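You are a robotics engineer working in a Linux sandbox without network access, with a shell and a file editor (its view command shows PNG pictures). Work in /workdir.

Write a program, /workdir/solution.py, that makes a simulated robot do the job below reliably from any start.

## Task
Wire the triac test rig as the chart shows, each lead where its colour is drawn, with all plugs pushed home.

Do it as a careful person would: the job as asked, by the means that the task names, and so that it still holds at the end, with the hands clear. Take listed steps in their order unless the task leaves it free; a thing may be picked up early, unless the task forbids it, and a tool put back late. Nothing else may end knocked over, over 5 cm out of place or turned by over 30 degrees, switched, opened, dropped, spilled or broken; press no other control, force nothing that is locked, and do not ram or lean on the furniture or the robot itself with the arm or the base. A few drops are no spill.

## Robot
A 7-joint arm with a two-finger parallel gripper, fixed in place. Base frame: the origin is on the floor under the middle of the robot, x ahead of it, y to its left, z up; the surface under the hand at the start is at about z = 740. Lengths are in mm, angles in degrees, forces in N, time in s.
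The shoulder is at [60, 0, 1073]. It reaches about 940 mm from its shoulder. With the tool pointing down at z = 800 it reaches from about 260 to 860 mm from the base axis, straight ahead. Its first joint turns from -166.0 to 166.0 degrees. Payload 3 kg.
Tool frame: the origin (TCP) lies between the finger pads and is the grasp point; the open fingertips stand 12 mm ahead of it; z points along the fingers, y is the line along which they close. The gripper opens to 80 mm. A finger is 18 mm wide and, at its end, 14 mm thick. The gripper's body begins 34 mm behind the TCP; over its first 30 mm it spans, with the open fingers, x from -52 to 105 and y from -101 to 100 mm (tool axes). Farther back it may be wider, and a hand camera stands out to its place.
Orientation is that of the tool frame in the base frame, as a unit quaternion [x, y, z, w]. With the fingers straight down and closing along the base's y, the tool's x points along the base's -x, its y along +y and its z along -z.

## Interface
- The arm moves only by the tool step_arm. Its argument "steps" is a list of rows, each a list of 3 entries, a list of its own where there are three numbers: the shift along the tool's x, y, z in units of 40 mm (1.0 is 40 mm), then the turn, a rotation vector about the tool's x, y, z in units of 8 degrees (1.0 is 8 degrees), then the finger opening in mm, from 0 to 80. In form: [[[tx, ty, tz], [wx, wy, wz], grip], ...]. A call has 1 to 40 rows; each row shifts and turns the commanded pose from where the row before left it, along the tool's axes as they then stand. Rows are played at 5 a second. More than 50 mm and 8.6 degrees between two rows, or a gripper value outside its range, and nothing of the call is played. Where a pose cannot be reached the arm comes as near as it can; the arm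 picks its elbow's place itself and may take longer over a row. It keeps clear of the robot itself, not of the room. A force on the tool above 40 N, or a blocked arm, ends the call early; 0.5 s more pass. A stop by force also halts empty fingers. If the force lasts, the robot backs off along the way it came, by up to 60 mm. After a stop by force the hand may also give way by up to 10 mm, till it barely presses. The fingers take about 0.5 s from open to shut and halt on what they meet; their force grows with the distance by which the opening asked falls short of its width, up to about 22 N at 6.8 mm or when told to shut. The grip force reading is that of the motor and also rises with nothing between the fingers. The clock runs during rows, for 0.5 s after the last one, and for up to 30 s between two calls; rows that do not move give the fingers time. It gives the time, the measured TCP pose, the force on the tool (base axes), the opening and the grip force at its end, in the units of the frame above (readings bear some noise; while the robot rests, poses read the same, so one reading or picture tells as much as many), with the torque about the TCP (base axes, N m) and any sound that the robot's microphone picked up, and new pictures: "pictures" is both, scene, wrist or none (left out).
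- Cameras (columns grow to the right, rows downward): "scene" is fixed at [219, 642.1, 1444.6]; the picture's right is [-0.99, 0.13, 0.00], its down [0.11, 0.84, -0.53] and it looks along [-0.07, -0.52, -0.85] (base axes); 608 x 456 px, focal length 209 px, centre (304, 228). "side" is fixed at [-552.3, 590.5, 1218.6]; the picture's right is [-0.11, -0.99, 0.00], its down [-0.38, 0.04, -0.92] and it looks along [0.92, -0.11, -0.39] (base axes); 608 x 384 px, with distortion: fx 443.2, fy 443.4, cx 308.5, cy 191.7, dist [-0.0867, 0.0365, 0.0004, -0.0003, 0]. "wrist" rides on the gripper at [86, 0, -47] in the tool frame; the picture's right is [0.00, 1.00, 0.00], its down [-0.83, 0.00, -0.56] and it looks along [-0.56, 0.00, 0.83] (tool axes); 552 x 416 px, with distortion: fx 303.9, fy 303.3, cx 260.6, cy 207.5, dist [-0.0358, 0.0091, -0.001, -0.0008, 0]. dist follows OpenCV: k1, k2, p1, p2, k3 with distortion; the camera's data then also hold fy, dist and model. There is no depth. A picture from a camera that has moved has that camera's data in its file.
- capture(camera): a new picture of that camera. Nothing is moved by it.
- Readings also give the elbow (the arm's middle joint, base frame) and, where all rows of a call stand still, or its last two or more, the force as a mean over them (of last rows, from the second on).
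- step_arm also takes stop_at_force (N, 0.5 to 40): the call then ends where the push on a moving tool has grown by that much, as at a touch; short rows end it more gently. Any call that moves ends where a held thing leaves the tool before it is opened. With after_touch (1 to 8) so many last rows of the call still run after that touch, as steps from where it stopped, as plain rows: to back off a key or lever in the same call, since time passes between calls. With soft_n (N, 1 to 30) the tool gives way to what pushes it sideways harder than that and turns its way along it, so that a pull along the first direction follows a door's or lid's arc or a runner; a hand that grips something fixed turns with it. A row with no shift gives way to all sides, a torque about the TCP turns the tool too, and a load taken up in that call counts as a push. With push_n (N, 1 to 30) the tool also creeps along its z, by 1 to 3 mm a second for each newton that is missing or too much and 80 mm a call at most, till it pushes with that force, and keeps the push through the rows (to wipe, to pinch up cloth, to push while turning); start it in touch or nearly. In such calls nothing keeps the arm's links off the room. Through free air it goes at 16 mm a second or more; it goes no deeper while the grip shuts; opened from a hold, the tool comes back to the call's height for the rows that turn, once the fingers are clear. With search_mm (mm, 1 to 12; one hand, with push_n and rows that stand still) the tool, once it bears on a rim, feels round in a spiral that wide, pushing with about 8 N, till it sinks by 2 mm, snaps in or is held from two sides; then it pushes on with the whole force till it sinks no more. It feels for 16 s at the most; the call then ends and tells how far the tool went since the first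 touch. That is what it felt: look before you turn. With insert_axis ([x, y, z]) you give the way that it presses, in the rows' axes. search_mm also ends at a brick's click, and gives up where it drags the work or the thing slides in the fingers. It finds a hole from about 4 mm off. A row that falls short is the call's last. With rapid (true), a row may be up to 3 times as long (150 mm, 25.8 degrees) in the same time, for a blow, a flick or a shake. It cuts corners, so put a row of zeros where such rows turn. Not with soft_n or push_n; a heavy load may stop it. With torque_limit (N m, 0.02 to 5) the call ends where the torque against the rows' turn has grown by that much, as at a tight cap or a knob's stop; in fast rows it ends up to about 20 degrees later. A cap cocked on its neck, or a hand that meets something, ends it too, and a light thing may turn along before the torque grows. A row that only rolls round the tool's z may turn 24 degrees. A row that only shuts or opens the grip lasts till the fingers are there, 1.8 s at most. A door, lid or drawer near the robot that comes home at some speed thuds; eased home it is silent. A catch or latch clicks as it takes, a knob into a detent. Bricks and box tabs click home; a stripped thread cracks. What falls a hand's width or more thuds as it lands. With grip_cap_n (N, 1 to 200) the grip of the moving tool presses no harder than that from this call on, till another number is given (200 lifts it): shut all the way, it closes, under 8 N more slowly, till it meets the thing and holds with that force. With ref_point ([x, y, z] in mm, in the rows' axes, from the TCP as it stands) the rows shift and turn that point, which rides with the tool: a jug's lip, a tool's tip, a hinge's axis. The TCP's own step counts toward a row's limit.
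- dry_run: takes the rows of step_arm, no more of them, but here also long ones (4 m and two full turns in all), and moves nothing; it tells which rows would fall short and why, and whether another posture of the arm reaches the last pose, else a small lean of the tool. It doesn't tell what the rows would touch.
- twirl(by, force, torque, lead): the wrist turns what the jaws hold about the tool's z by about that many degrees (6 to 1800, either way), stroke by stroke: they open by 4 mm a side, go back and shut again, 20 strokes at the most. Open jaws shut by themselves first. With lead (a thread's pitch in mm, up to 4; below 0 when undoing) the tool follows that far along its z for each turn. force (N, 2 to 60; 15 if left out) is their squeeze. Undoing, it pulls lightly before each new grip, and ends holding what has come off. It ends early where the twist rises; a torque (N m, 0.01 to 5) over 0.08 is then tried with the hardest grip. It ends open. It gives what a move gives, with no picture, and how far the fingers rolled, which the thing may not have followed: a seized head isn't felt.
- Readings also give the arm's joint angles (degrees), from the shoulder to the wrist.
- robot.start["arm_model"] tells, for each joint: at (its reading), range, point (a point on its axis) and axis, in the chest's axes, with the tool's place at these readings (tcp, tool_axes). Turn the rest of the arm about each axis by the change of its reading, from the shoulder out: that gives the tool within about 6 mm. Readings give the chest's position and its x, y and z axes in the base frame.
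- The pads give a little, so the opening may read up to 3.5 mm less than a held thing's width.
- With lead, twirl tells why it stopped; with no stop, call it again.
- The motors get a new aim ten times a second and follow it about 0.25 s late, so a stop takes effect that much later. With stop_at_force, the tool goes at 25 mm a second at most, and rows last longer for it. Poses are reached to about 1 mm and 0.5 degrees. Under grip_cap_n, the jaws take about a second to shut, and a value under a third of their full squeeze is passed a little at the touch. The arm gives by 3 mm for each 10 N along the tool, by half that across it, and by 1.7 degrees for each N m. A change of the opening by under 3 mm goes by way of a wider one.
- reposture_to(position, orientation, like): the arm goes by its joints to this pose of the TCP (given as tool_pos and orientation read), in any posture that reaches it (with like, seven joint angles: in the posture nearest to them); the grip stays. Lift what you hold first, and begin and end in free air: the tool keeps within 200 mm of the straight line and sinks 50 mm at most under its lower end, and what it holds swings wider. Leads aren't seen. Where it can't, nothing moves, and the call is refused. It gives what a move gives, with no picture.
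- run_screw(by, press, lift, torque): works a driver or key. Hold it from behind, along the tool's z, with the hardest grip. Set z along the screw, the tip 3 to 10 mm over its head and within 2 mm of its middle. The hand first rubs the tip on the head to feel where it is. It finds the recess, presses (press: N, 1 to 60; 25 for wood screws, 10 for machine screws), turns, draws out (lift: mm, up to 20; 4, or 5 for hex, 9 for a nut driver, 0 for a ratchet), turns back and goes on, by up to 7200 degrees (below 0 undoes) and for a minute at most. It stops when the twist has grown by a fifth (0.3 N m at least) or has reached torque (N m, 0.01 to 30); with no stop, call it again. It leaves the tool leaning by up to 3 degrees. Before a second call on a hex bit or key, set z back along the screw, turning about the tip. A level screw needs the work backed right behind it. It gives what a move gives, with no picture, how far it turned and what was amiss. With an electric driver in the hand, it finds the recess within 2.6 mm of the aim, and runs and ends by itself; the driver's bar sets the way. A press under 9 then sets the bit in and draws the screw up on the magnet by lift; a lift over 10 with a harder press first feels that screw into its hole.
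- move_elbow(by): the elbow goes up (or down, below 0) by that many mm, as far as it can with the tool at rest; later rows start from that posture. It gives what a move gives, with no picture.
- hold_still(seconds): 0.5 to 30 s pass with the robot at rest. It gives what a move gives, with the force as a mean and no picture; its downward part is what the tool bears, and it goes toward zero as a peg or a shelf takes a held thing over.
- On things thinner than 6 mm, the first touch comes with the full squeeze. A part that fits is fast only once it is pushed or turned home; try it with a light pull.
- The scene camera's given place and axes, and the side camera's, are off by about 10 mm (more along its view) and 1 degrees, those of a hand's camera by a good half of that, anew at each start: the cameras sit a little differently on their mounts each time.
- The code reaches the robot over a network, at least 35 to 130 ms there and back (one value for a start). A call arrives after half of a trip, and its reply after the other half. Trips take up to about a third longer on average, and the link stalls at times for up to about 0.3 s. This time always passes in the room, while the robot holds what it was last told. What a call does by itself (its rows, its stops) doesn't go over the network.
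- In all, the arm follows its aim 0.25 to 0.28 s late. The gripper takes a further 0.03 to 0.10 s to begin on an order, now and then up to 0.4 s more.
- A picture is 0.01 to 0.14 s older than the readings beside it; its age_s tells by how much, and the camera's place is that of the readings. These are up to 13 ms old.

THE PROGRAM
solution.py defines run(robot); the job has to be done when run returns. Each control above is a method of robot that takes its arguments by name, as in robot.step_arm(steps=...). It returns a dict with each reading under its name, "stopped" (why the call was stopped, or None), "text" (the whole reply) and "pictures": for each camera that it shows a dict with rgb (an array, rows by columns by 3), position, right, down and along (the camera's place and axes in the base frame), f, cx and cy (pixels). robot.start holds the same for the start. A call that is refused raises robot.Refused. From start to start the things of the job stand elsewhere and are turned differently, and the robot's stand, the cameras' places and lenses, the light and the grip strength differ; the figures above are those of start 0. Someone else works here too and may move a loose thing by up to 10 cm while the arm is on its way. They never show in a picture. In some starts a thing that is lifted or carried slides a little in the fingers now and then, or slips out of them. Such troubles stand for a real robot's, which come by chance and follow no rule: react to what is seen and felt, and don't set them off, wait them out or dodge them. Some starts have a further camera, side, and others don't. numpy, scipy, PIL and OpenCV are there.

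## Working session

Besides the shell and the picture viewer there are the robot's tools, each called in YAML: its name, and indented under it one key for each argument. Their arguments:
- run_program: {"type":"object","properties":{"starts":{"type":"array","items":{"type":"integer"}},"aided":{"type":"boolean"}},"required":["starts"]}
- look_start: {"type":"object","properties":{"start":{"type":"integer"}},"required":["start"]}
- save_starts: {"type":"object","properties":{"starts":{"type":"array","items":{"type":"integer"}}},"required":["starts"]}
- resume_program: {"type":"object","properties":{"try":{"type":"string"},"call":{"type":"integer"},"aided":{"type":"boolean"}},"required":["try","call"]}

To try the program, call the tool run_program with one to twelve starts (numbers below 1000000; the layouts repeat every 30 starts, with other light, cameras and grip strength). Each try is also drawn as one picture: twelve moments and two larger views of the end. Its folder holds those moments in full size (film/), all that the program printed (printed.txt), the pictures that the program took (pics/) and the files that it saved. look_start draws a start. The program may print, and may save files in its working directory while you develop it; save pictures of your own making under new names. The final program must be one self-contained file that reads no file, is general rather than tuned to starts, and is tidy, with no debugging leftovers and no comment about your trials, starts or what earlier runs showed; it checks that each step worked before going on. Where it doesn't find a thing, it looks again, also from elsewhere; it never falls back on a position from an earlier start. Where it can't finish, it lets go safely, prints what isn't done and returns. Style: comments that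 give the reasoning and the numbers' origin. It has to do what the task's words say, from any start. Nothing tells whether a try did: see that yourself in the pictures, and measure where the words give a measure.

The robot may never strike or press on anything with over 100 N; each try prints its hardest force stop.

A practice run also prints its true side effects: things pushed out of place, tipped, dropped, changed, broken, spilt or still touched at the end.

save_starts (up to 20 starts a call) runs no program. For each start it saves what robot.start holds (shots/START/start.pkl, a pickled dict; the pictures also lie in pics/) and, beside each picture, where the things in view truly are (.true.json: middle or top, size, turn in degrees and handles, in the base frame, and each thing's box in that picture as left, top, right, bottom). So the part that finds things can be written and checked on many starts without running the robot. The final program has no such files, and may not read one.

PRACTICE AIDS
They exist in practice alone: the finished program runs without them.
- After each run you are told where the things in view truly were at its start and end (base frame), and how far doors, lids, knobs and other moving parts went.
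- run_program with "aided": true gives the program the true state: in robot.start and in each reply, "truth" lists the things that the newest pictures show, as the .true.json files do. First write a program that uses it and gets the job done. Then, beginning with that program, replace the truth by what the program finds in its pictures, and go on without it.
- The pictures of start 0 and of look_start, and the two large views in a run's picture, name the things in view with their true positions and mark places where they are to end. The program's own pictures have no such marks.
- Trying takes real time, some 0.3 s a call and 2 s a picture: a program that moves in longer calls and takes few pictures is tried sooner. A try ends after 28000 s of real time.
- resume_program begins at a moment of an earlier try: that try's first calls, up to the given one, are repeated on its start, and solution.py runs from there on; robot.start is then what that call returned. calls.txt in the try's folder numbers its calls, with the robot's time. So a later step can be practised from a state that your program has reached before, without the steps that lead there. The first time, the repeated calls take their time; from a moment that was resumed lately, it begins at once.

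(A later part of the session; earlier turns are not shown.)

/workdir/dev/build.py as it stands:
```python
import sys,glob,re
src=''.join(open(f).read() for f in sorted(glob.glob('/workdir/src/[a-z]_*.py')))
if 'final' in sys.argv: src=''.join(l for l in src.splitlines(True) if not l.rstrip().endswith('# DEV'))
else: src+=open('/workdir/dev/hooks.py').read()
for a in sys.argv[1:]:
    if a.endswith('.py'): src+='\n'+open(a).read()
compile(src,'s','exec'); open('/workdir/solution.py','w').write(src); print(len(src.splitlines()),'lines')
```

View /workdir/runs/035_start160/film.png

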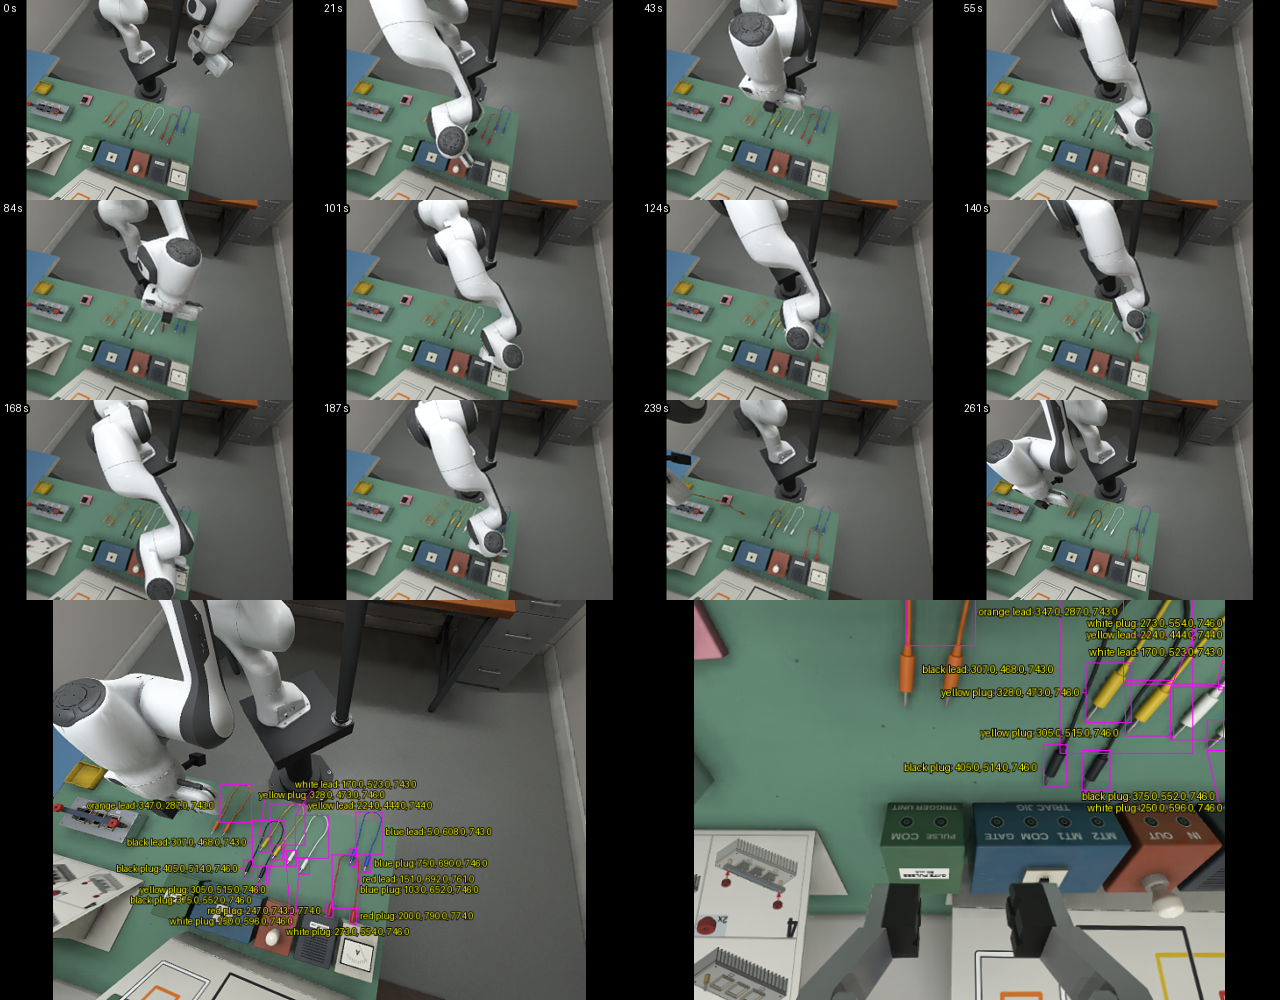

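```bash
cd /workdir && cut -c1-170 runs/035_start160/note.txt | tail -32; tail -6 runs/035_start160/moves.txt | cut -c1-200
```

```text
    [pic 02 grasp]
  picked [ 0.4  0.2 -0.4] 11.4 [ 0.3 -0.3 -0.1]
    [pic 03 ready]
  pushed [ 0.7 -0.5 -1.3] True [  4.9 -12.3   2. ] [0. 0. 0.]
check empty [0, 2, 3, 4, 5, 6, 7, 8, 9, 10, 11] 0: 1:-14.9/-14.1 2: 3: 4: 5: 6: 7: 8: 9: 10: 11:
    [pic 04 check]
survey t=116 blu(-251,-175,-8) blu(-205,-182,-8) red(-138,-155,-44) whi(-61,-117,-16) whi(-16,-130,-15) yel(34,-135,-17) bla(59,-60,-7) yel(80,-149,-17) bla(106,-66,-6) o
    [pic 05 survey]
DRAW OUT red
  seen Stretch red [-157.2 -175.     6.1] -45.47 -0.89 0.77 3
  grasp along 0 skew 0 tilt 0 open 20 w 4 lift -1.0 cost 0.5
    [pic 06 grasp]
  touched [-0.4 -0.5  0.1]
  picked [-0.4 -0.6  0.1] 4.6 [-1.   0.4  0.1]
  put down  [-158. -100.    6.] 4.6
survey t=161 blu(-251,-175,-8) blu(-204,-182,-9) red(-157,-71,-7) whi(-62,-117,-14) whi(-14,-130,-16) yel(35,-135,-17) bla(59,-60,-7) yel(81,-149,-17) bla(107,-67,-7) ora
    [pic 07 survey]
try [('red', array([-156.6,  -70.7]), -7)]
  seen Plug red [-156.6  -70.4    5.9] -7.01 0.13 0.92 3
  grasp along -4 skew 0 tilt 10 open 24 w 12 lift 1.0 cost 0.0 socket 2 place None
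    [pic 08 grasp]
  picked [-0.1 -0.6  0.4] 10.9 [ 0.6 -0.1 -0.2]
    [pic 09 ready]
  pushed [ 0.5 -1.5  0.3] True [  5.6 -13.1   3.3] [ 0.3  0.  -0.6]
survey t=201 blu(-251,-175,-8) blu(-204,-182,-9) whi(-61,-118,-16) whi(-15,-128,-15) yel(35,-133,-17) bla(60,-59,-7) yel(81,-147,-17) bla(108,-65,-7) ora(212,-105,-21) or
    [pic 10 survey]
order ('orange', 'white', 'black', 'yellow', 'blue') {'red': 1}
try [('orange', array([ 211.5, -104.9]), -21), ('orange', array([ 256.3, -122. ]), -21)]
  seen Plug orange [ 211.2 -104.7    4.7] -20.73 0.16 0.92 3
  grasp along -4 skew 0 tilt 10 open 24 w 12 lift 1.0 cost 0.0 socket 9 place [ 281. -150.    6.]
    [pic 11 grasp]
  picked [-0.8  0.1  0.6] 11.0 [-0.8  0.1  0.1]
      t=244.7 [ 281.7 -189.5  270.1] F[ 0.6 -0.  -0.1] op 11.0 q[35, -12, 4, 146, 4, 32, -10] [] None []
      t=246.6 [ 222.8 -168.7  158.9] F[0.  0.1 0.5] op 11.0 q[38, 6, 8, 144, -2, 20, 2] [] None []
      t=255.2 [ 222.7 -168.9   38.1] F[ 0.7 -0.4  0.7] op 11.0 q[44, 25, 1, 142, -6, 3, 5] ['stop_at_force'] None []
      t=257.2 [ 223.3 -168.3   17.8] F[-0.  -0.4 -0.6] op 11.0 q[44, 29, 0, 140, -6, 1, 5] ['stop_at_force'] None []
      t=258.4 [ 223.3 -168.3   17.8] F[0.4 0.7 0.5] op 30.1 q[44, 29, 0, 140, -6, 1, 5] [] None []
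      t=261.2 [ 222.4 -168.6  220. ] F[ 0.3 -0.  -0.1] op 30.1 q[39, -3, 6, 143, 0, 30, 0] [] None []
```

```bash
cd /workdir && python dev/build.py final && python dev/chk.py; grep -n "note\|DEV\|FORCED\|pickle\|open(" solution.py | head; awk '{ if (length($0) > m) m = length($0) } END { print "longest line", m }' solution.py; md5sum solution.py
```

```text
1581 lines
undefined set()
attrs {'argmin', 'min'}
unused {'__init__', 'run'}
longest line 105
a3d6beebb012b9b23afdbf2abba607f0  solution.py
```

run_program:
  starts: [162,163,164,165,166,167,168,169,170,171,172,173]

```text
start 162: the program ran to its end; ended at 711 s after 349 calls; force stops 0; side effects: none; picture: runs/036_start162/film.png
truly, at the start (base frame, mm): red lead middle [182.0, 397.0, 743.0]; red plug middle [207.0, 502.0, 746.0], turned -27.0 degrees; red plug middle [250.0, 480.0, 746.0], turned -27.0 degrees; yellow lead middle [336.0, 278.0, 743.0]; yellow plug middle [386.0, 374.0, 746.0], turned -40.0 degrees; yellow plug middle [423.0, 343.0, 746.0], turned -40.0 degrees; blue lead middle [68.0, 539.0, 743.0]; blue plug middle [159.0, 598.0, 746.0], turned -70.0 degrees; blue plug middle [175.0, 553.0, 746.0], turned -70.0 degrees; black lead middle [417.0, 215.0, 743.0]; black plug middle [464.0, 313.0, 746.0], turned -39.0 degrees; black plug middle [502.0, 283.0, 746.0], turned -39.0 degrees; white lead middle [298.0, 409.0, 743.0]; white plug middle [317.0, 516.0, 746.0], turned -23.0 degrees; white plug middle [361.0, 497.0, 746.0], turned -23.0 degrees; orange lead middle [513.0, 189.0, 743.0]
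truly, at the end (base frame, mm): red lead middle [224.0, 550.0, 756.0]; red plug middle [271.0, 648.0, 774.0], turned -45.0 degrees; red plug middle [317.0, 602.0, 774.0], turned -45.0 degrees; yellow lead middle [258.0, 538.0, 765.0]; yellow plug middle [392.0, 527.0, 774.0], turned 135.0 degrees; yellow plug middle [243.0, 677.0, 774.0], turned -45.0 degrees; blue lead middle [371.0, 406.0, 768.0]; blue plug middle [467.0, 452.0, 774.0], turned -45.0 degrees; blue plug middle [421.0, 498.0, 774.0], turned 134.0 degrees; black lead middle [363.0, 438.0, 762.0]; black plug middle [496.0, 424.0, 774.0], turned 135.0 degrees; black plug middle [346.0, 573.0, 774.0], turned -45.0 degrees; white lead middle [514.0, 271.0, 764.0]; white plug middle [627.0, 292.0, 774.0], turned 135.0 degrees; white plug middle [524.0, 395.0, 774.0], turned -45.0 degrees; orange lead middle [502.0, 273.0, 756.0]
Done: all twelve plugs were seen home in their sockets.

start 163: the program ran to its end; ended at 1626 s after 843 calls; force stops 0; side effects: none; picture: runs/036_start163/film.png
truly, at the start (base frame, mm): red lead middle [53.0, 610.0, 743.0]; red plug middle [121.0, 694.0, 746.0], turned -52.0 degrees; red plug middle [151.0, 656.0, 746.0], turned -52.0 degrees; yellow lead middle [179.0, 451.0, 743.0]; yellow plug middle [249.0, 533.0, 746.0], turned -53.0 degrees; yellow plug middle [278.0, 495.0, 746.0], turned -53.0 degrees; blue lead middle [-82.0, 679.0, 743.0]; blue plug middle [10.0, 735.0, 746.0], turned -72.0 degrees; blue plug middle [25.0, 690.0, 746.0], turned -72.0 degrees; black lead middle [310.0, 409.0, 743.0]; black plug middle [370.0, 499.0, 746.0], turned -46.0 degrees; black plug middle [403.0, 465.0, 746.0], turned -46.0 degrees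; white lead middle [168.0, 551.0, 743.0]; white plug middle [219.0, 646.0, 746.0], turned -41.0 degrees; white plug middle [255.0, 615.0, 746.0], turned -41.0 degrees; orange lead middle [347.0, 294.0, 743.0]
truly, at the end (base frame, mm): red lead middle [83.0, 691.0, 756.0]; red plug middle [129.0, 790.0, 774.0], turned -45.0 degrees; red plug middle [176.0, 743.0, 774.0], turned -45.0 degrees; yellow lead middle [116.0, 680.0, 766.0]; yellow plug middle [251.0, 668.0, 774.0], turned 134.0 degrees; yellow plug middle [101.0, 818.0, 774.0], turned -45.0 degrees; blue lead middle [222.0, 551.0, 756.0]; blue plug middle [279.0, 640.0, 774.0], turned -45.0 degrees; blue plug middle [324.0, 591.0, 774.0], turned -45.0 degrees; black lead middle [270.0, 629.0, 769.0]; black plug middle [354.0, 565.0, 774.0], turned -45.0 degrees; black plug middle [204.0, 715.0, 774.0], turned -45.0 degrees; white lead middle [363.0, 416.0, 758.0]; white plug middle [382.0, 537.0, 774.0], turned -45.0 degrees; white plug middle [486.0, 433.0, 774.0], turned -45.0 degrees; orange lead middle [362.0, 412.0, 756.0]
Not done: the blue plug of socket 7 was not seen home.

start 164: the program ran to its end; ended at 732 s after 371 calls; force stops 0; side effects: none; picture: runs/036_start164/film.png
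truly, at the start (base frame, mm): red lead middle [89.0, 550.0, 743.0]; red plug middle [131.0, 647.0, 746.0], turned -33.0 degrees; red plug middle [169.0, 625.0, 746.0], turned -36.0 degrees; yellow lead middle [269.0, 440.0, 743.0]; yellow plug middle [319.0, 537.0, 746.0], turned -39.0 degrees; yellow plug middle [355.0, 505.0, 746.0], turned -44.0 degrees; blue lead middle [55.0, 569.0, 745.0]; blue plug middle [32.0, 678.0, 746.0], turned -3.0 degrees; blue plug middle [81.0, 671.0, 746.0], turned 2.0 degrees; black lead middle [292.0, 364.0, 743.0]; black plug middle [356.0, 444.0, 746.0], turned -50.0 degrees; black plug middle [392.0, 414.0, 746.0], turned -57.0 degrees; white lead middle [138.0, 432.0, 743.0]; white plug middle [179.0, 532.0, 746.0], turned -36.0 degrees; white plug middle [218.0, 504.0, 746.0], turned -36.0 degrees; orange lead middle [354.0, 277.0, 743.0]
truly, at the end (base frame, mm): red lead middle [126.0, 659.0, 756.0]; red plug middle [211.0, 708.0, 774.0], turned -45.0 degrees; red plug middle [165.0, 754.0, 774.0], turned -45.0 degrees; yellow lead middle [153.0, 647.0, 759.0]; yellow plug middle [286.0, 633.0, 774.0], turned 135.0 degrees; yellow plug middle [136.0, 783.0, 774.0], turned -45.0 degrees; blue lead middle [281.0, 517.0, 766.0]; blue plug middle [361.0, 558.0, 774.0], turned -45.0 degrees; blue plug middle [315.0, 605.0, 774.0], turned 135.0 degrees; black lead middle [256.0, 537.0, 772.0]; black plug middle [240.0, 680.0, 774.0], turned -45.0 degrees; black plug middle [389.0, 530.0, 774.0], turned -45.0 degrees; white lead middle [398.0, 386.0, 770.0]; white plug middle [521.0, 398.0, 774.0], turned -45.0 degrees; white plug middle [418.0, 501.0, 774.0], turned 135.0 degrees; orange lead middle [397.0, 377.0, 756.0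]
Done: all twelve plugs were seen home in their sockets.

start 165: the program ran to its end; ended at 866 s after 409 calls; force stops 0; side effects: none; picture: runs/036_start165/film.png
truly, at the start (base frame, mm): red lead middle [448.0, 439.0, 744.0]; red plug middle [550.0, 409.0, 746.0], turned -116.0 degrees; red plug middle [530.0, 367.0, 746.0], turned -121.0 degrees; yellow lead middle [461.0, 203.0, 743.0]; yellow plug middle [589.0, 194.0, 746.0], turned -101.0 degrees; yellow plug middle [527.0, 149.0, 746.0], turned -95.0 degrees; blue lead middle [487.0, 496.0, 744.0]; blue plug middle [595.0, 515.0, 746.0], turned -93.0 degrees; blue plug middle [590.0, 467.0, 746.0], turned -95.0 degrees; black lead middle [500.0, 52.0, 743.0]; black plug middle [591.0, 109.0, 746.0], turned -71.0 degrees; black plug middle [607.0, 64.0, 746.0], turned -71.0 degrees; white lead middle [461.0, 240.0, 745.0]; white plug middle [546.0, 302.0, 746.0], turned -64.0 degrees; white plug middle [568.0, 265.0, 746.0], turned -72.0 degrees; orange lead middle [499.0, -120.0, 743.0]
truly, at the end (base frame, mm): red lead middle [548.0, 444.0, 756.0]; red plug middle [650.0, 467.0, 774.0], turned -90.0 degrees; red plug middle [650.0, 401.0, 774.0], turned -90.0 degrees; yellow lead middle [562.0, 399.0, 771.0]; yellow plug middle [650.0, 295.0, 774.0], turned 89.0 degrees; yellow plug middle [650.0, 507.0, 774.0], turned -90.0 degrees; blue lead middle [553.0, 225.0, 761.0]; blue plug middle [650.0, 189.0, 774.0], turned 90.0 degrees; blue plug middle [650.0, 255.0, 774.0], turned 88.0 degrees; black lead middle [562.0, 255.0, 756.0]; black plug middle [650.0, 361.0, 774.0], turned -90.0 degrees; black plug middle [650.0, 149.0, 774.0], turned -90.0 degrees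; white lead middle [554.0, 29.0, 764.0]; white plug middle [650.0, -37.0, 774.0], turned 91.0 degrees; white plug middle [650.0, 109.0, 774.0], turned -90.0 degrees; orange lead middle [548.0, 38.0, 756.0]
Done: all twelve plugs were seen home in their sockets.

start 166: the program ran to its end; ended at 697 s after 343 calls; force stops 0; side effects: none; picture: runs/036_start166/film.png
truly, at the start (base frame, mm): red lead middle [153.0, 592.0, 744.0]; red plug middle [227.0, 676.0, 746.0], turned -52.0 degrees; red plug middle [254.0, 627.0, 749.0], turned -56.0 degrees; yellow lead middle [349.0, 462.0, 743.0]; yellow plug middle [415.0, 547.0, 746.0], turned -51.0 degrees; yellow plug middle [445.0, 510.0, 746.0], turned -51.0 degrees; blue lead middle [82.0, 621.0, 743.0]; blue plug middle [132.0, 721.0, 746.0], turned -34.0 degrees; blue plug middle [158.0, 687.0, 746.0], turned -39.0 degrees; black lead middle [449.0, 377.0, 743.0]; black plug middle [483.0, 480.0, 746.0], turned -31.0 degrees; black plug middle [524.0, 455.0, 746.0], turned -31.0 degrees; white lead middle [230.0, 583.0, 743.0]; white plug middle [313.0, 637.0, 746.0], turned -75.0 degrees; white plug middle [346.0, 596.0, 746.0], turned -73.0 degrees; orange lead middle [493.0, 277.0, 743.0]
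truly, at the end (base frame, mm): red lead middle [221.0, 695.0, 755.0]; red plug middle [271.0, 790.0, 774.0], turned -45.0 degrees; red plug middle [317.0, 743.0, 774.0], turned -45.0 degrees; yellow lead middle [255.0, 681.0, 759.0]; yellow plug middle [243.0, 818.0, 774.0], turned -45.0 degrees; yellow plug middle [392.0, 668.0, 774.0], turned -45.0 degrees; blue lead middle [368.0, 545.0, 763.0]; blue plug middle [421.0, 640.0, 774.0], turned -45.0 degrees; blue plug middle [467.0, 593.0, 774.0], turned -46.0 degrees; black lead middle [363.0, 580.0, 762.0]; black plug middle [496.0, 565.0, 774.0], turned -46.0 degrees; black plug middle [346.0, 715.0, 774.0], turned -45.0 degrees; white lead middle [505.0, 417.0, 756.0]; white plug middle [524.0, 537.0, 774.0], turned -45.0 degrees; white plug middle [627.0, 433.0, 774.0], turned -45.0 degrees; orange lead middle [507.0, 409.0, 757.0]
Done: all twelve plugs were seen home in their sockets.

start 167: the program ran to its end; ended at 833 s after 393 calls; force stops 0; side effects: none; picture: runs/036_start167/film.png
truly, at the start (base frame, mm): red lead middle [192.0, 626.0, 743.0]; red plug middle [273.0, 699.0, 746.0], turned -59.0 degrees; red plug middle [294.0, 656.0, 746.0], turned -61.0 degrees; yellow lead middle [366.0, 467.0, 743.0]; yellow plug middle [427.0, 555.0, 746.0], turned -41.0 degrees; yellow plug middle [461.0, 521.0, 746.0], turned -50.0 degrees; blue lead middle [155.0, 649.0, 744.0]; blue plug middle [180.0, 752.0, 746.0], turned -24.0 degrees; blue plug middle [223.0, 735.0, 746.0], turned -31.0 degrees; black lead middle [452.0, 387.0, 743.0]; black plug middle [488.0, 489.0, 746.0], turned -33.0 degrees; black plug middle [528.0, 463.0, 746.0], turned -33.0 degrees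; white lead middle [305.0, 501.0, 744.0]; white plug middle [350.0, 604.0, 746.0], turned -36.0 degrees; white plug middle [384.0, 566.0, 746.0], turned -34.0 degrees; orange lead middle [540.0, 260.0, 743.0]
truly, at the end (base frame, mm): red lead middle [232.0, 695.0, 756.0]; red plug middle [317.0, 743.0, 774.0], turned -45.0 degrees; red plug middle [271.0, 790.0, 774.0], turned -45.0 degrees; yellow lead middle [259.0, 681.0, 761.0]; yellow plug middle [392.0, 668.0, 774.0], turned 135.0 degrees; yellow plug middle [243.0, 818.0, 774.0], turned -45.0 degrees; blue lead middle [370.0, 546.0, 755.0]; blue plug middle [421.0, 640.0, 774.0], turned -45.0 degrees; blue plug middle [467.0, 593.0, 774.0], turned -45.0 degrees; black lead middle [359.0, 576.0, 761.0]; black plug middle [346.0, 715.0, 774.0], turned -45.0 degrees; black plug middle [496.0, 565.0, 774.0], turned -45.0 degrees; white lead middle [513.0, 417.0, 764.0]; white plug middle [627.0, 433.0, 774.0], turned 135.0 degrees; white plug middle [524.0, 537.0, 774.0], turned -45.0 degrees; orange lead middle [503.0, 412.0, 758.0]
Done: all twelve plugs were seen home in their sockets.

start 168: the program ran to its end; ended at 799 s after 379 calls; force stops 0; side effects: none; picture: runs/036_start168/film.png
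truly, at the start (base frame, mm): red lead middle [24.0, 460.0, 743.0]; red plug middle [68.0, 559.0, 746.0], turned -37.0 degrees; red plug middle [106.0, 530.0, 746.0], turned -37.0 degrees; yellow lead middle [226.0, 394.0, 743.0]; yellow plug middle [284.0, 485.0, 746.0], turned -45.0 degrees; yellow plug middle [318.0, 451.0, 746.0], turned -45.0 degrees; blue lead middle [47.0, 585.0, 743.0]; blue plug middle [112.0, 669.0, 746.0], turned -46.0 degrees; blue plug middle [145.0, 634.0, 746.0], turned -46.0 degrees; black lead middle [272.0, 287.0, 743.0]; black plug middle [314.0, 387.0, 746.0], turned -36.0 degrees; black plug middle [353.0, 359.0, 746.0], turned -36.0 degrees; white lead middle [159.0, 479.0, 743.0]; white plug middle [186.0, 583.0, 746.0], turned -27.0 degrees; white plug middle [228.0, 561.0, 746.0], turned -27.0 degrees; orange lead middle [351.0, 217.0, 743.0]
truly, at the end (base frame, mm): red lead middle [90.0, 624.0, 757.0]; red plug middle [176.0, 672.0, 774.0], turned -45.0 degrees; red plug middle [129.0, 719.0, 774.0], turned -45.0 degrees; yellow lead middle [118.0, 610.0, 762.0]; yellow plug middle [251.0, 597.0, 774.0], turned 136.0 degrees; yellow plug middle [101.0, 747.0, 774.0], turned -45.0 degrees; blue lead middle [231.0, 475.0, 767.0]; blue plug middle [326.0, 523.0, 774.0], turned -45.0 degrees; blue plug middle [279.0, 569.0, 774.0], turned 135.0 degrees; black lead middle [214.0, 513.0, 772.0]; black plug middle [204.0, 644.0, 774.0], turned -45.0 degrees; black plug middle [354.0, 494.0, 774.0], turned 135.0 degrees; white lead middle [365.0, 344.0, 758.0]; white plug middle [383.0, 466.0, 774.0], turned -45.0 degrees; white plug middle [486.0, 363.0, 774.0], turned -45.0 degrees; orange lead middle [368.0, 346.0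, 757.0]
Done: all twelve plugs were seen home in their sockets.

start 169: the program ran to its end; ended at 769 s after 367 calls; force stops 0; side effects: none; picture: runs/036_start169/film.png
truly, at the start (base frame, mm): red lead middle [213.0, 629.0, 743.0]; red plug middle [278.0, 716.0, 746.0], turned -48.0 degrees; red plug middle [309.0, 679.0, 746.0], turned -50.0 degrees; yellow lead middle [332.0, 480.0, 744.0]; yellow plug middle [404.0, 560.0, 746.0], turned -55.0 degrees; yellow plug middle [432.0, 521.0, 746.0], turned -55.0 degrees; blue lead middle [103.0, 610.0, 743.0]; blue plug middle [150.0, 712.0, 746.0], turned -30.0 degrees; blue plug middle [181.0, 676.0, 746.0], turned -35.0 degrees; black lead middle [368.0, 386.0, 743.0]; black plug middle [447.0, 459.0, 746.0], turned -60.0 degrees; black plug middle [471.0, 417.0, 746.0], turned -60.0 degrees; white lead middle [318.0, 528.0, 743.0]; white plug middle [336.0, 632.0, 746.0], turned -24.0 degrees; white plug middle [382.0, 617.0, 746.0], turned -22.0 degrees; orange lead middle [491.0, 345.0, 743.0]
truly, at the end (base frame, mm): red lead middle [246.0, 685.0, 765.0]; red plug middle [271.0, 790.0, 774.0], turned -45.0 degrees; red plug middle [317.0, 743.0, 774.0], turned -45.0 degrees; yellow lead middle [257.0, 676.0, 769.0]; yellow plug middle [243.0, 818.0, 774.0], turned -45.0 degrees; yellow plug middle [392.0, 668.0, 774.0], turned -45.0 degrees; blue lead middle [369.0, 546.0, 757.0]; blue plug middle [421.0, 640.0, 774.0], turned -45.0 degrees; blue plug middle [467.0, 593.0, 774.0], turned -45.0 degrees; black lead middle [355.0, 580.0, 762.0]; black plug middle [346.0, 715.0, 774.0], turned -45.0 degrees; black plug middle [496.0, 565.0, 774.0], turned -45.0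 degrees; white lead middle [509.0, 414.0, 790.0]; white plug middle [524.0, 537.0, 774.0], turned -45.0 degrees; white plug middle [627.0, 433.0, 774.0], turned -45.0 degrees; orange lead middle [505.0, 410.0, 756.0]
Done: all twelve plugs were seen home in their sockets.

start 170: the program ran to its end; ended at 726 s after 351 calls; force stops 0; side effects: none; picture: runs/036_start170/film.png
truly, at the start (base frame, mm): red lead middle [63.0, 540.0, 743.0]; red plug middle [120.0, 632.0, 746.0], turned -45.0 degrees; red plug middle [154.0, 598.0, 746.0], turned -45.0 degrees; yellow lead middle [230.0, 484.0, 744.0]; yellow plug middle [322.0, 531.0, 746.0], turned -79.0 degrees; yellow plug middle [343.0, 484.0, 746.0], turned -75.0 degrees; blue lead middle [-27.0, 571.0, 743.0]; blue plug middle [14.0, 670.0, 746.0], turned -36.0 degrees; blue plug middle [53.0, 643.0, 746.0], turned -36.0 degrees; black lead middle [280.0, 359.0, 743.0]; black plug middle [353.0, 439.0, 746.0], turned -55.0 degrees; black plug middle [380.0, 399.0, 746.0], turned -55.0 degrees; white lead middle [214.0, 449.0, 745.0]; white plug middle [205.0, 556.0, 746.0], turned -9.0 degrees; white plug middle [262.0, 549.0, 746.0], turned -12.0 degrees; orange lead middle [413.0, 244.0, 743.0]
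truly, at the end (base frame, mm): red lead middle [117.0, 658.0, 755.0]; red plug middle [165.0, 755.0, 774.0], turned -45.0 degrees; red plug middle [211.0, 708.0, 774.0], turned -45.0 degrees; yellow lead middle [151.0, 646.0, 762.0]; yellow plug middle [286.0, 633.0, 774.0], turned 135.0 degrees; yellow plug middle [136.0, 783.0, 774.0], turned -45.0 degrees; blue lead middle [261.0, 513.0, 757.0]; blue plug middle [315.0, 605.0, 774.0], turned -45.0 degrees; blue plug middle [361.0, 558.0, 774.0], turned -45.0 degrees; black lead middle [250.0, 544.0, 759.0]; black plug middle [240.0, 680.0, 774.0], turned -45.0 degrees; black plug middle [390.0, 530.0, 774.0], turned -45.0 degrees; white lead middle [406.0, 379.0, 770.0]; white plug middle [521.0, 398.0, 774.0], turned 135.0 degrees; white plug middle [418.0, 501.0, 774.0], turned -45.0 degrees; orange lead middle [398.0, 376.0, 756.0]
Done: all twelve plugs were seen home in their sockets.

start 171: the program ran to its end; ended at 720 s after 357 calls; force stops 0; side effects: none; picture: runs/036_start171/film.png
truly, at the start (base frame, mm): red lead middle [136.0, 482.0, 743.0]; red plug middle [219.0, 552.0, 746.0], turned -63.0 degrees; red plug middle [241.0, 509.0, 746.0], turned -63.0 degrees; yellow lead middle [334.0, 413.0, 743.0]; yellow plug middle [394.0, 503.0, 746.0], turned -47.0 degrees; yellow plug middle [427.0, 468.0, 746.0], turned -47.0 degrees; blue lead middle [54.0, 605.0, 743.0]; blue plug middle [137.0, 673.0, 746.0], turned -64.0 degrees; blue plug middle [158.0, 630.0, 746.0], turned -64.0 degrees; black lead middle [393.0, 274.0, 743.0]; black plug middle [445.0, 369.0, 746.0], turned -41.0 degrees; black plug middle [481.0, 337.0, 746.0], turned -41.0 degrees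; white lead middle [212.0, 545.0, 743.0]; white plug middle [300.0, 608.0, 746.0], turned -67.0 degrees; white plug middle [319.0, 564.0, 746.0], turned -67.0 degrees; orange lead middle [490.0, 268.0, 743.0]
truly, at the end (base frame, mm): red lead middle [224.0, 621.0, 757.0]; red plug middle [271.0, 719.0, 774.0], turned -45.0 degrees; red plug middle [317.0, 672.0, 774.0], turned -45.0 degrees; yellow lead middle [276.0, 630.0, 764.0]; yellow plug middle [392.0, 598.0, 774.0], turned 135.0 degrees; yellow plug middle [243.0, 747.0, 774.0], turned 130.0 degrees; blue lead middle [370.0, 475.0, 756.0]; blue plug middle [421.0, 569.0, 774.0], turned -45.0 degrees; blue plug middle [467.0, 523.0, 774.0], turned -45.0 degrees; black lead middle [359.0, 507.0, 755.0]; black plug middle [346.0, 644.0, 774.0], turned -44.0 degrees; black plug middle [496.0, 494.0, 774.0], turned -45.0 degrees; white lead middle [504.0, 346.0, 758.0]; white plug middle [524.0, 466.0, 774.0], turned -45.0 degrees; white plug middle [627.0, 363.0, 774.0], turned -45.0 degrees; orange lead middle [503.0, 342.0, 755.0]
Done: all twelve plugs were seen home in their sockets.

start 172: the program ran to its end; ended at 152 s after 77 calls; force stops 3, the hardest at 66 N; side effects: none; picture: runs/036_start172/film.png
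truly, at the start (base frame, mm): red lead middle [279.0, 471.0, 743.0]; red plug middle [280.0, 579.0, 746.0], turned -14.0 degrees; red plug middle [327.0, 568.0, 746.0], turned -13.0 degrees; yellow lead middle [423.0, 382.0, 743.0]; yellow plug middle [457.0, 484.0, 746.0], turned -31.0 degrees; yellow plug middle [498.0, 459.0, 746.0], turned -31.0 degrees; blue lead middle [224.0, 556.0, 743.0]; blue plug middle [228.0, 664.0, 746.0], turned -15.0 degrees; blue plug middle [274.0, 651.0, 746.0], turned -15.0 degrees; black lead middle [525.0, 319.0, 743.0]; black plug middle [558.0, 421.0, 746.0], turned -31.0 degrees; black plug middle [599.0, 397.0, 746.0], turned -31.0 degrees; white lead middle [350.0, 508.0, 744.0]; white plug middle [421.0, 590.0, 746.0], turned -54.0 degrees; white plug middle [449.0, 551.0, 746.0], turned -54.0 degrees; orange lead middle [585.0, 245.0, 743.0]
truly, at the end (base frame, mm): red lead middle [429.0, 578.0, 867.0]; red plug middle [536.0, 451.0, 976.0], turned 141.0 degrees; red plug middle [344.0, 714.0, 777.0], turned -30.0 degrees; yellow lead middle [423.0, 382.0, 743.0]; yellow plug middle [457.0, 484.0, 746.0], turned -31.0 degrees; yellow plug middle [498.0, 459.0, 746.0], turned -31.0 degrees; blue lead middle [224.0, 556.0, 743.0]; blue plug middle [228.0, 664.0, 746.0], turned -15.0 degrees; blue plug middle [274.0, 651.0, 746.0], turned -18.0 degrees; black lead middle [525.0, 319.0, 743.0]; black plug middle [558.0, 421.0, 746.0], turned -31.0 degrees; black plug middle [599.0, 397.0, 746.0], turned -31.0 degrees; white lead middle [331.0, 563.0, 743.0]; white plug middle [423.0, 596.0, 746.0], turned -89.0 degrees; white plug middle [447.0, 549.0, 746.0], turned -89.0 degrees; orange lead middle [585.0, 245.0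, 743.0]
Stopped: the arm is blocked
Not done: the yellow plug of socket 1 is not plugged in.
Not done: the red plug of socket 2 was not seen home.
Not done: the red plug of socket 3 is not plugged in.
Not done: the black plug of socket 4 is not plugged in.
Not done: the yellow plug of socket 5 is not plugged in.
Not done: the blue plug of socket 6 is not plugged in.
Not done: the blue plug of socket 7 is not plugged in.
Not done: the black plug of socket 8 is not plugged in.
Not done: the white plug of socket 9 is not plugged in.
Not done: the orange plug of socket 10 is not plugged in.
Not done: the orange plug of socket 11 is not plugged in.
Not done: the white plug of socket 12 is not plugged in.

start 173: the program ran to its end; ended at 900 s after 449 calls; force stops 0; side effects: none; picture: runs/036_start173/film.png
truly, at the start (base frame, mm): red lead middle [140.0, 553.0, 743.0]; red plug middle [170.0, 656.0, 746.0], turned -28.0 degrees; red plug middle [213.0, 634.0, 746.0], turned -28.0 degrees; yellow lead middle [240.0, 473.0, 743.0]; yellow plug middle [320.0, 546.0, 746.0], turned -54.0 degrees; yellow plug middle [339.0, 510.0, 746.0], turned -61.0 degrees; blue lead middle [52.0, 714.0, 743.0]; blue plug middle [141.0, 776.0, 746.0], turned -68.0 degrees; blue plug middle [158.0, 731.0, 746.0], turned -68.0 degrees; black lead middle [296.0, 422.0, 743.0]; black plug middle [393.0, 463.0, 746.0], turned -77.0 degrees; black plug middle [406.0, 417.0, 746.0], turned -82.0 degrees; white lead middle [188.0, 503.0, 745.0]; white plug middle [250.0, 593.0, 746.0], turned -43.0 degrees; white plug middle [278.0, 558.0, 746.0], turned -51.0 degrees; orange lead middle [519.0, 266.0, 743.0]
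truly, at the end (base frame, mm): red lead middle [150.0, 698.0, 767.0]; red plug middle [247.0, 743.0, 774.0], turned -45.0 degrees; red plug middle [200.0, 790.0, 774.0], turned 135.0 degrees; yellow lead middle [191.0, 680.0, 770.0]; yellow plug middle [322.0, 668.0, 774.0], turned 135.0 degrees; yellow plug middle [172.0, 818.0, 774.0], turned -45.0 degrees; blue lead middle [294.0, 554.0, 755.0]; blue plug middle [350.0, 640.0, 774.0], turned -45.0 degrees; blue plug middle [397.0, 593.0, 774.0], turned -45.0 degrees; black lead middle [289.0, 575.0, 760.0]; black plug middle [275.0, 715.0, 774.0], turned 138.0 degrees; black plug middle [425.0, 565.0, 774.0], turned -45.0 degrees; white lead middle [435.0, 417.0, 756.0]; white plug middle [453.0, 537.0, 774.0], turned -45.0 degrees; white plug middle [556.0, 433.0, 774.0], turned -45.0 degrees; orange lead middle [430.0, 414.0, 756.0]
Done: all twelve plugs were seen home in their sockets.
```

View /workdir/runs/036_start172/film.png

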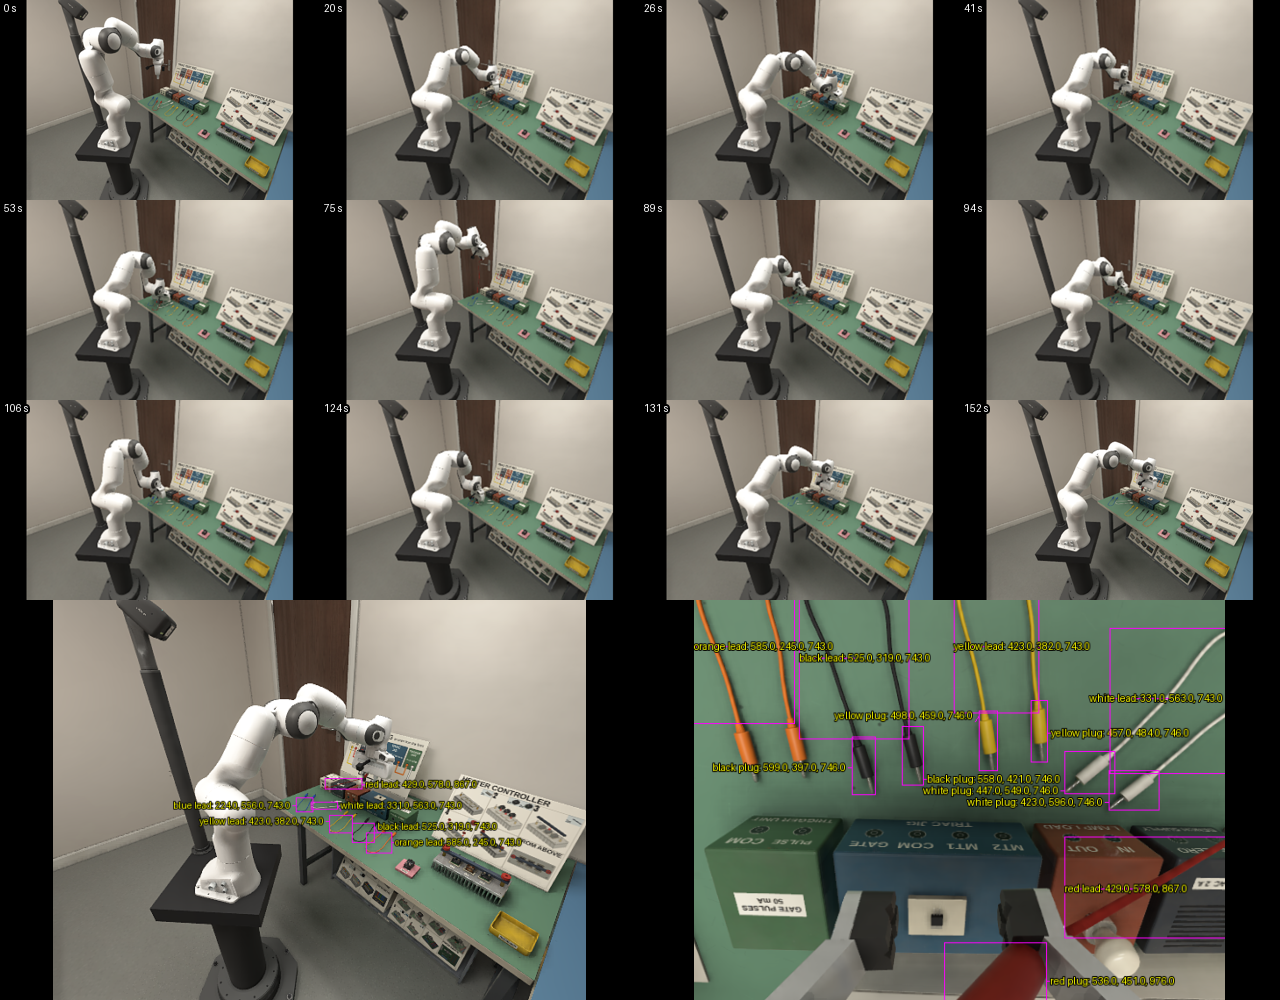

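```bash
cd /workdir && tail -32 runs/036_start172/calls.txt | cut -c1-260; ls runs/036_start172 runs/036_start172/pics | head -80
```

```text
46 99.6 s step_arm
47 100.7 s step_arm
48 102.1 s step_arm
49 102.1 s capture
50 104.4 s step_arm
51 104.5 s capture
52 106.3 s step_arm
53 106.3 s capture
54 109.3 s step_arm
55 109.4 s capture
56 111.8 s step_arm
57 111.9 s capture
58 118.1 s step_arm
59 119.0 s step_arm
60 120.0 s step_arm
61 121.8 s step_arm
62 123.4 s step_arm
63 124.3 s step_arm
64 125.5 s step_arm
65 126.8 s step_arm
66 126.9 s capture
67 129.3 s step_arm
68 129.3 s capture
69 130.9 s step_arm
70 131.0 s capture
71 133.3 s step_arm
72 135.3 s step_arm
73 136.9 s step_arm
74 145.5 s step_arm
75 147.3 s step_arm
76 149.1 s step_arm
77 152.2 s step_arm
runs/036_start172:
calls.txt
film
film.png
pics
printed.txt
solution.py

runs/036_start172/pics:
000_scene.json
000_scene.png
000_side.json
000_side.png
000_wrist.json
000_wrist.png
002_wrist.json
002_wrist.png
005_wrist.json
005_wrist.png
007_wrist.json
007_wrist.png
009_wrist.json
009_wrist.png
012_wrist.json
012_wrist.png
014_wrist.json
014_wrist.png
017_wrist.json
017_wrist.png
019_wrist.json
019_wrist.png
021_wrist.json
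021_wrist.png
024_wrist.json
024_wrist.png
026_wrist.json
026_wrist.png
029_wrist.json
029_wrist.png
031_wrist.json
031_wrist.png
033_wrist.json
033_wrist.png
061_wrist.json
061_wrist.png
063_wrist.json
063_wrist.png
066_wrist.json
066_wrist.png
068_wrist.json
068_wrist.png
070_wrist.json
070_wrist.png
081_wrist.json
081_wrist.png
083_wrist.json
083_wrist.png
086_wrist.json
086_wrist.png
```

```bash
cd /workdir && python - <<'EOF'
import cv2,numpy as np,glob
fs=sorted(glob.glob('runs/036_start172/pics/*_wrist.png'))[-8:]
ims=[cv2.imread(f)[::-1,::-1].copy() for f in fs]
for f,im in zip(fs,ims): cv2.putText(im,f.split('/')[-1][:3],(5,20),0,0.7,(0,255,255),2)
m=np.vstack([np.hstack(ims[i:i+4]) for i in (0,4)])
cv2.imwrite('/tmp/m.png',cv2.resize(m,None,fx=0.85,fy=0.85,interpolation=cv2.INTER_AREA))
EOF
python dev/build.py
```

```text
1678 lines
```

View /tmp/m.png

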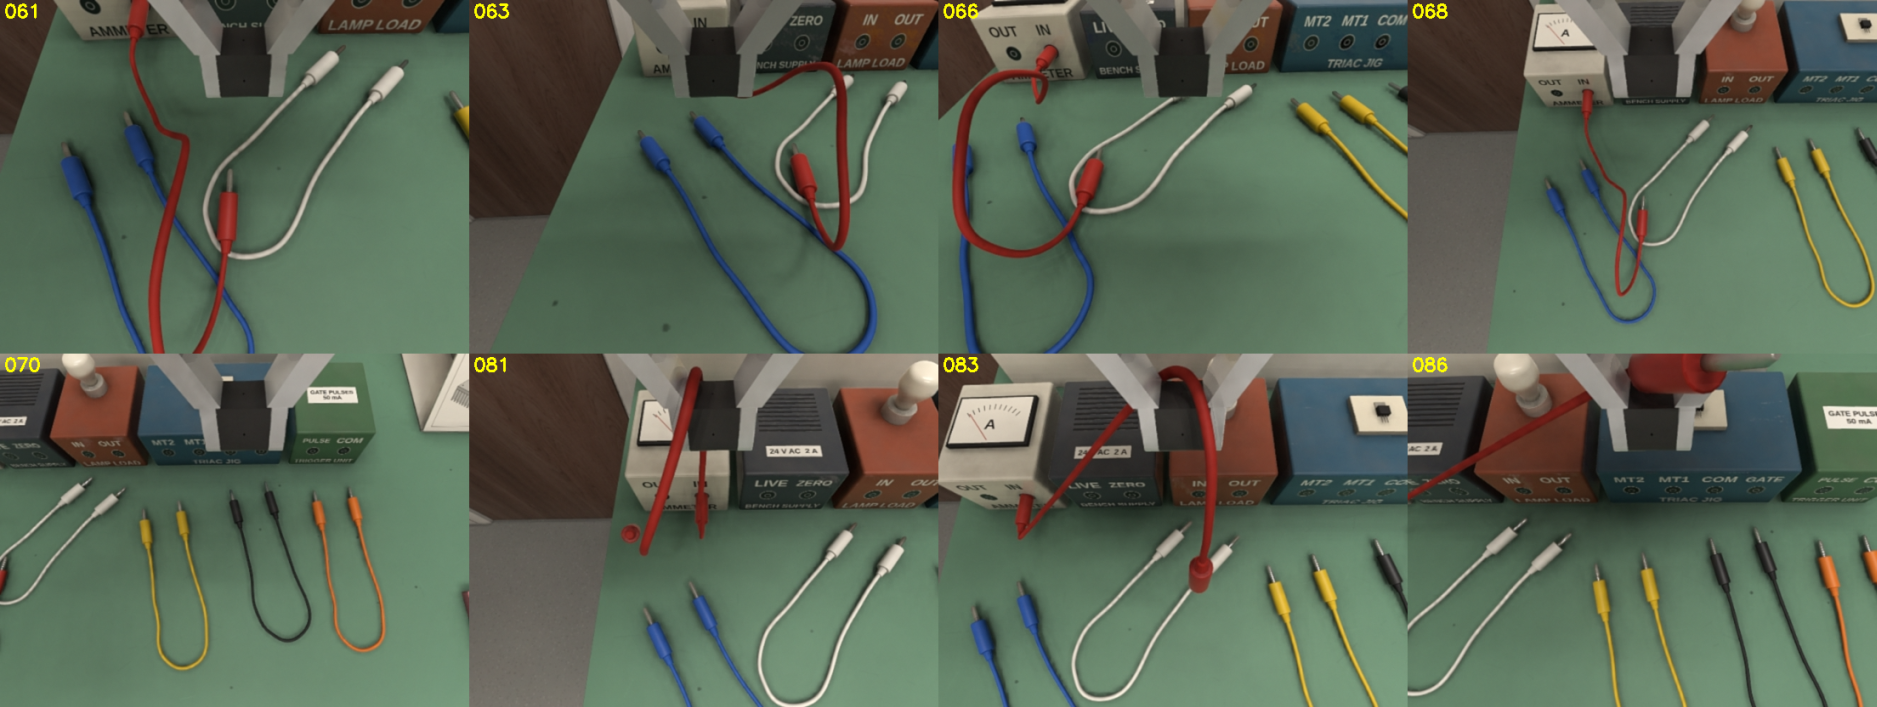

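```bash
cd /workdir && python - <<'EOF'
import cv2,numpy as np,glob
fs=sorted(glob.glob('runs/036_start163/pics/*_wrist.png'),key=lambda f:int(f.split('/')[-1].split('_')[0]))
print(len(fs),[f.split('/')[-1][:-10] for f in fs][-60:])
fs=fs[-4:]
ims=[cv2.imread(f)[::-1,::-1].copy() for f in fs]
for f,im in zip(fs,ims): cv2.putText(im,f.split('/')[-1][:4],(5,20),0,0.7,(0,255,255),2)
m=np.vstack([np.hstack(ims[i:i+2]) for i in (0,2)])
cv2.imwrite('/tmp/m.png',cv2.resize(m,None,fx=1.3,fy=1.3))
EOF
awk '{printf "%s:%s%s ", $1,$2,($4=="capture"?"C":"")}' runs/036_start163/calls.txt | tail -c 1500
```

```text
179 ['618', '620', '622', '646', '648', '650', '652', '654', '656', '658', '660', '662', '685', '687', '689', '691', '693', '695', '697', '699', '702', '725', '727', '729', '731', '733', '735', '737', '739', '742', '765', '767', '769', '771', '773', '775', '777', '779', '781', '804', '806', '808', '810', '812', '814', '816', '818', '820', '840', '842', '844', '846', '861', '863', '865', '867', '881', '883', '885', '887']
1418.8 711:1420.4 712:1420.5C 713:1422.3 714:1422.5C 715:1424.3 716:1424.5C 717:1426.2 718:1426.3C 719:1430.0 720:1430.3C 721:1433.6 722:1433.7C 723:1437.2 724:1437.4C 725:1439.2 726:1439.3C 727:1441.2 728:1441.3C 729:1443.7 730:1445.5 731:1446.5 732:1448.4 733:1451.0 734:1452.3 735:1460.6 736:1462.1 737:1463.3 738:1465.1 739:1467.4 740:1469.7 741:1472.2 742:1478.6 743:1479.4 744:1482.5 745:1484.9 746:1486.3 747:1489.2 748:1490.4 749:1492.0 750:1492.2C 751:1494.6 752:1494.7C 753:1496.5 754:1496.6C 755:1498.5 756:1498.6C 757:1502.1 758:1502.2C 759:1504.8 760:1504.9C 761:1508.3 762:1508.5C 763:1510.3 764:1510.5C 765:1512.2 766:1512.3C 767:1514.0 768:1515.2 769:1516.2 770:1517.1 771:1518.9 772:1521.0 773:1521.8 774:1523.0 775:1531.9 776:1533.3 777:1534.7 778:1536.4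 779:1538.8 780:1540.7 781:1542.4 782:1544.0 783:1545.2 784:1546.9 785:1547.0C 786:1548.8 787:1549.0C 788:1550.8 789:1550.9C 790:1553.4 791:1553.5C 792:1557.5 793:1558.3 794:1559.4 795:1560.2 796:1561.0 797:1562.9 798:1565.1 799:1566.0 800:1567.3 801:1568.8 802:1570.5 803:1572.1 804:1573.3 805:1575.5 806:1575.6C 807:1578.1 808:1578.2C 809:1579.9 810:1580.0C 811:1581.9 812:1582.0C 813:1585.4 814:1586.2 815:1588.0 816:1588.9 817:1590.7 818:1592.8 819:1594.0 820:1595.6 821:1597.2 822:1598.9 823:1599.9 824:1601.9 825:1602.0C 826:1603.7 827:1603.8C 828:1605.5 829:1605.7C 830:1607.4 831:1607.5C 832:1610.9 833:1611.8 834:1612.8 835:1613.7 836:1614.6 837:1616.5 838:1618.7 839:1620.0 840:1621.6 841:1623.2 842:1624.9 843:1625.9 
```

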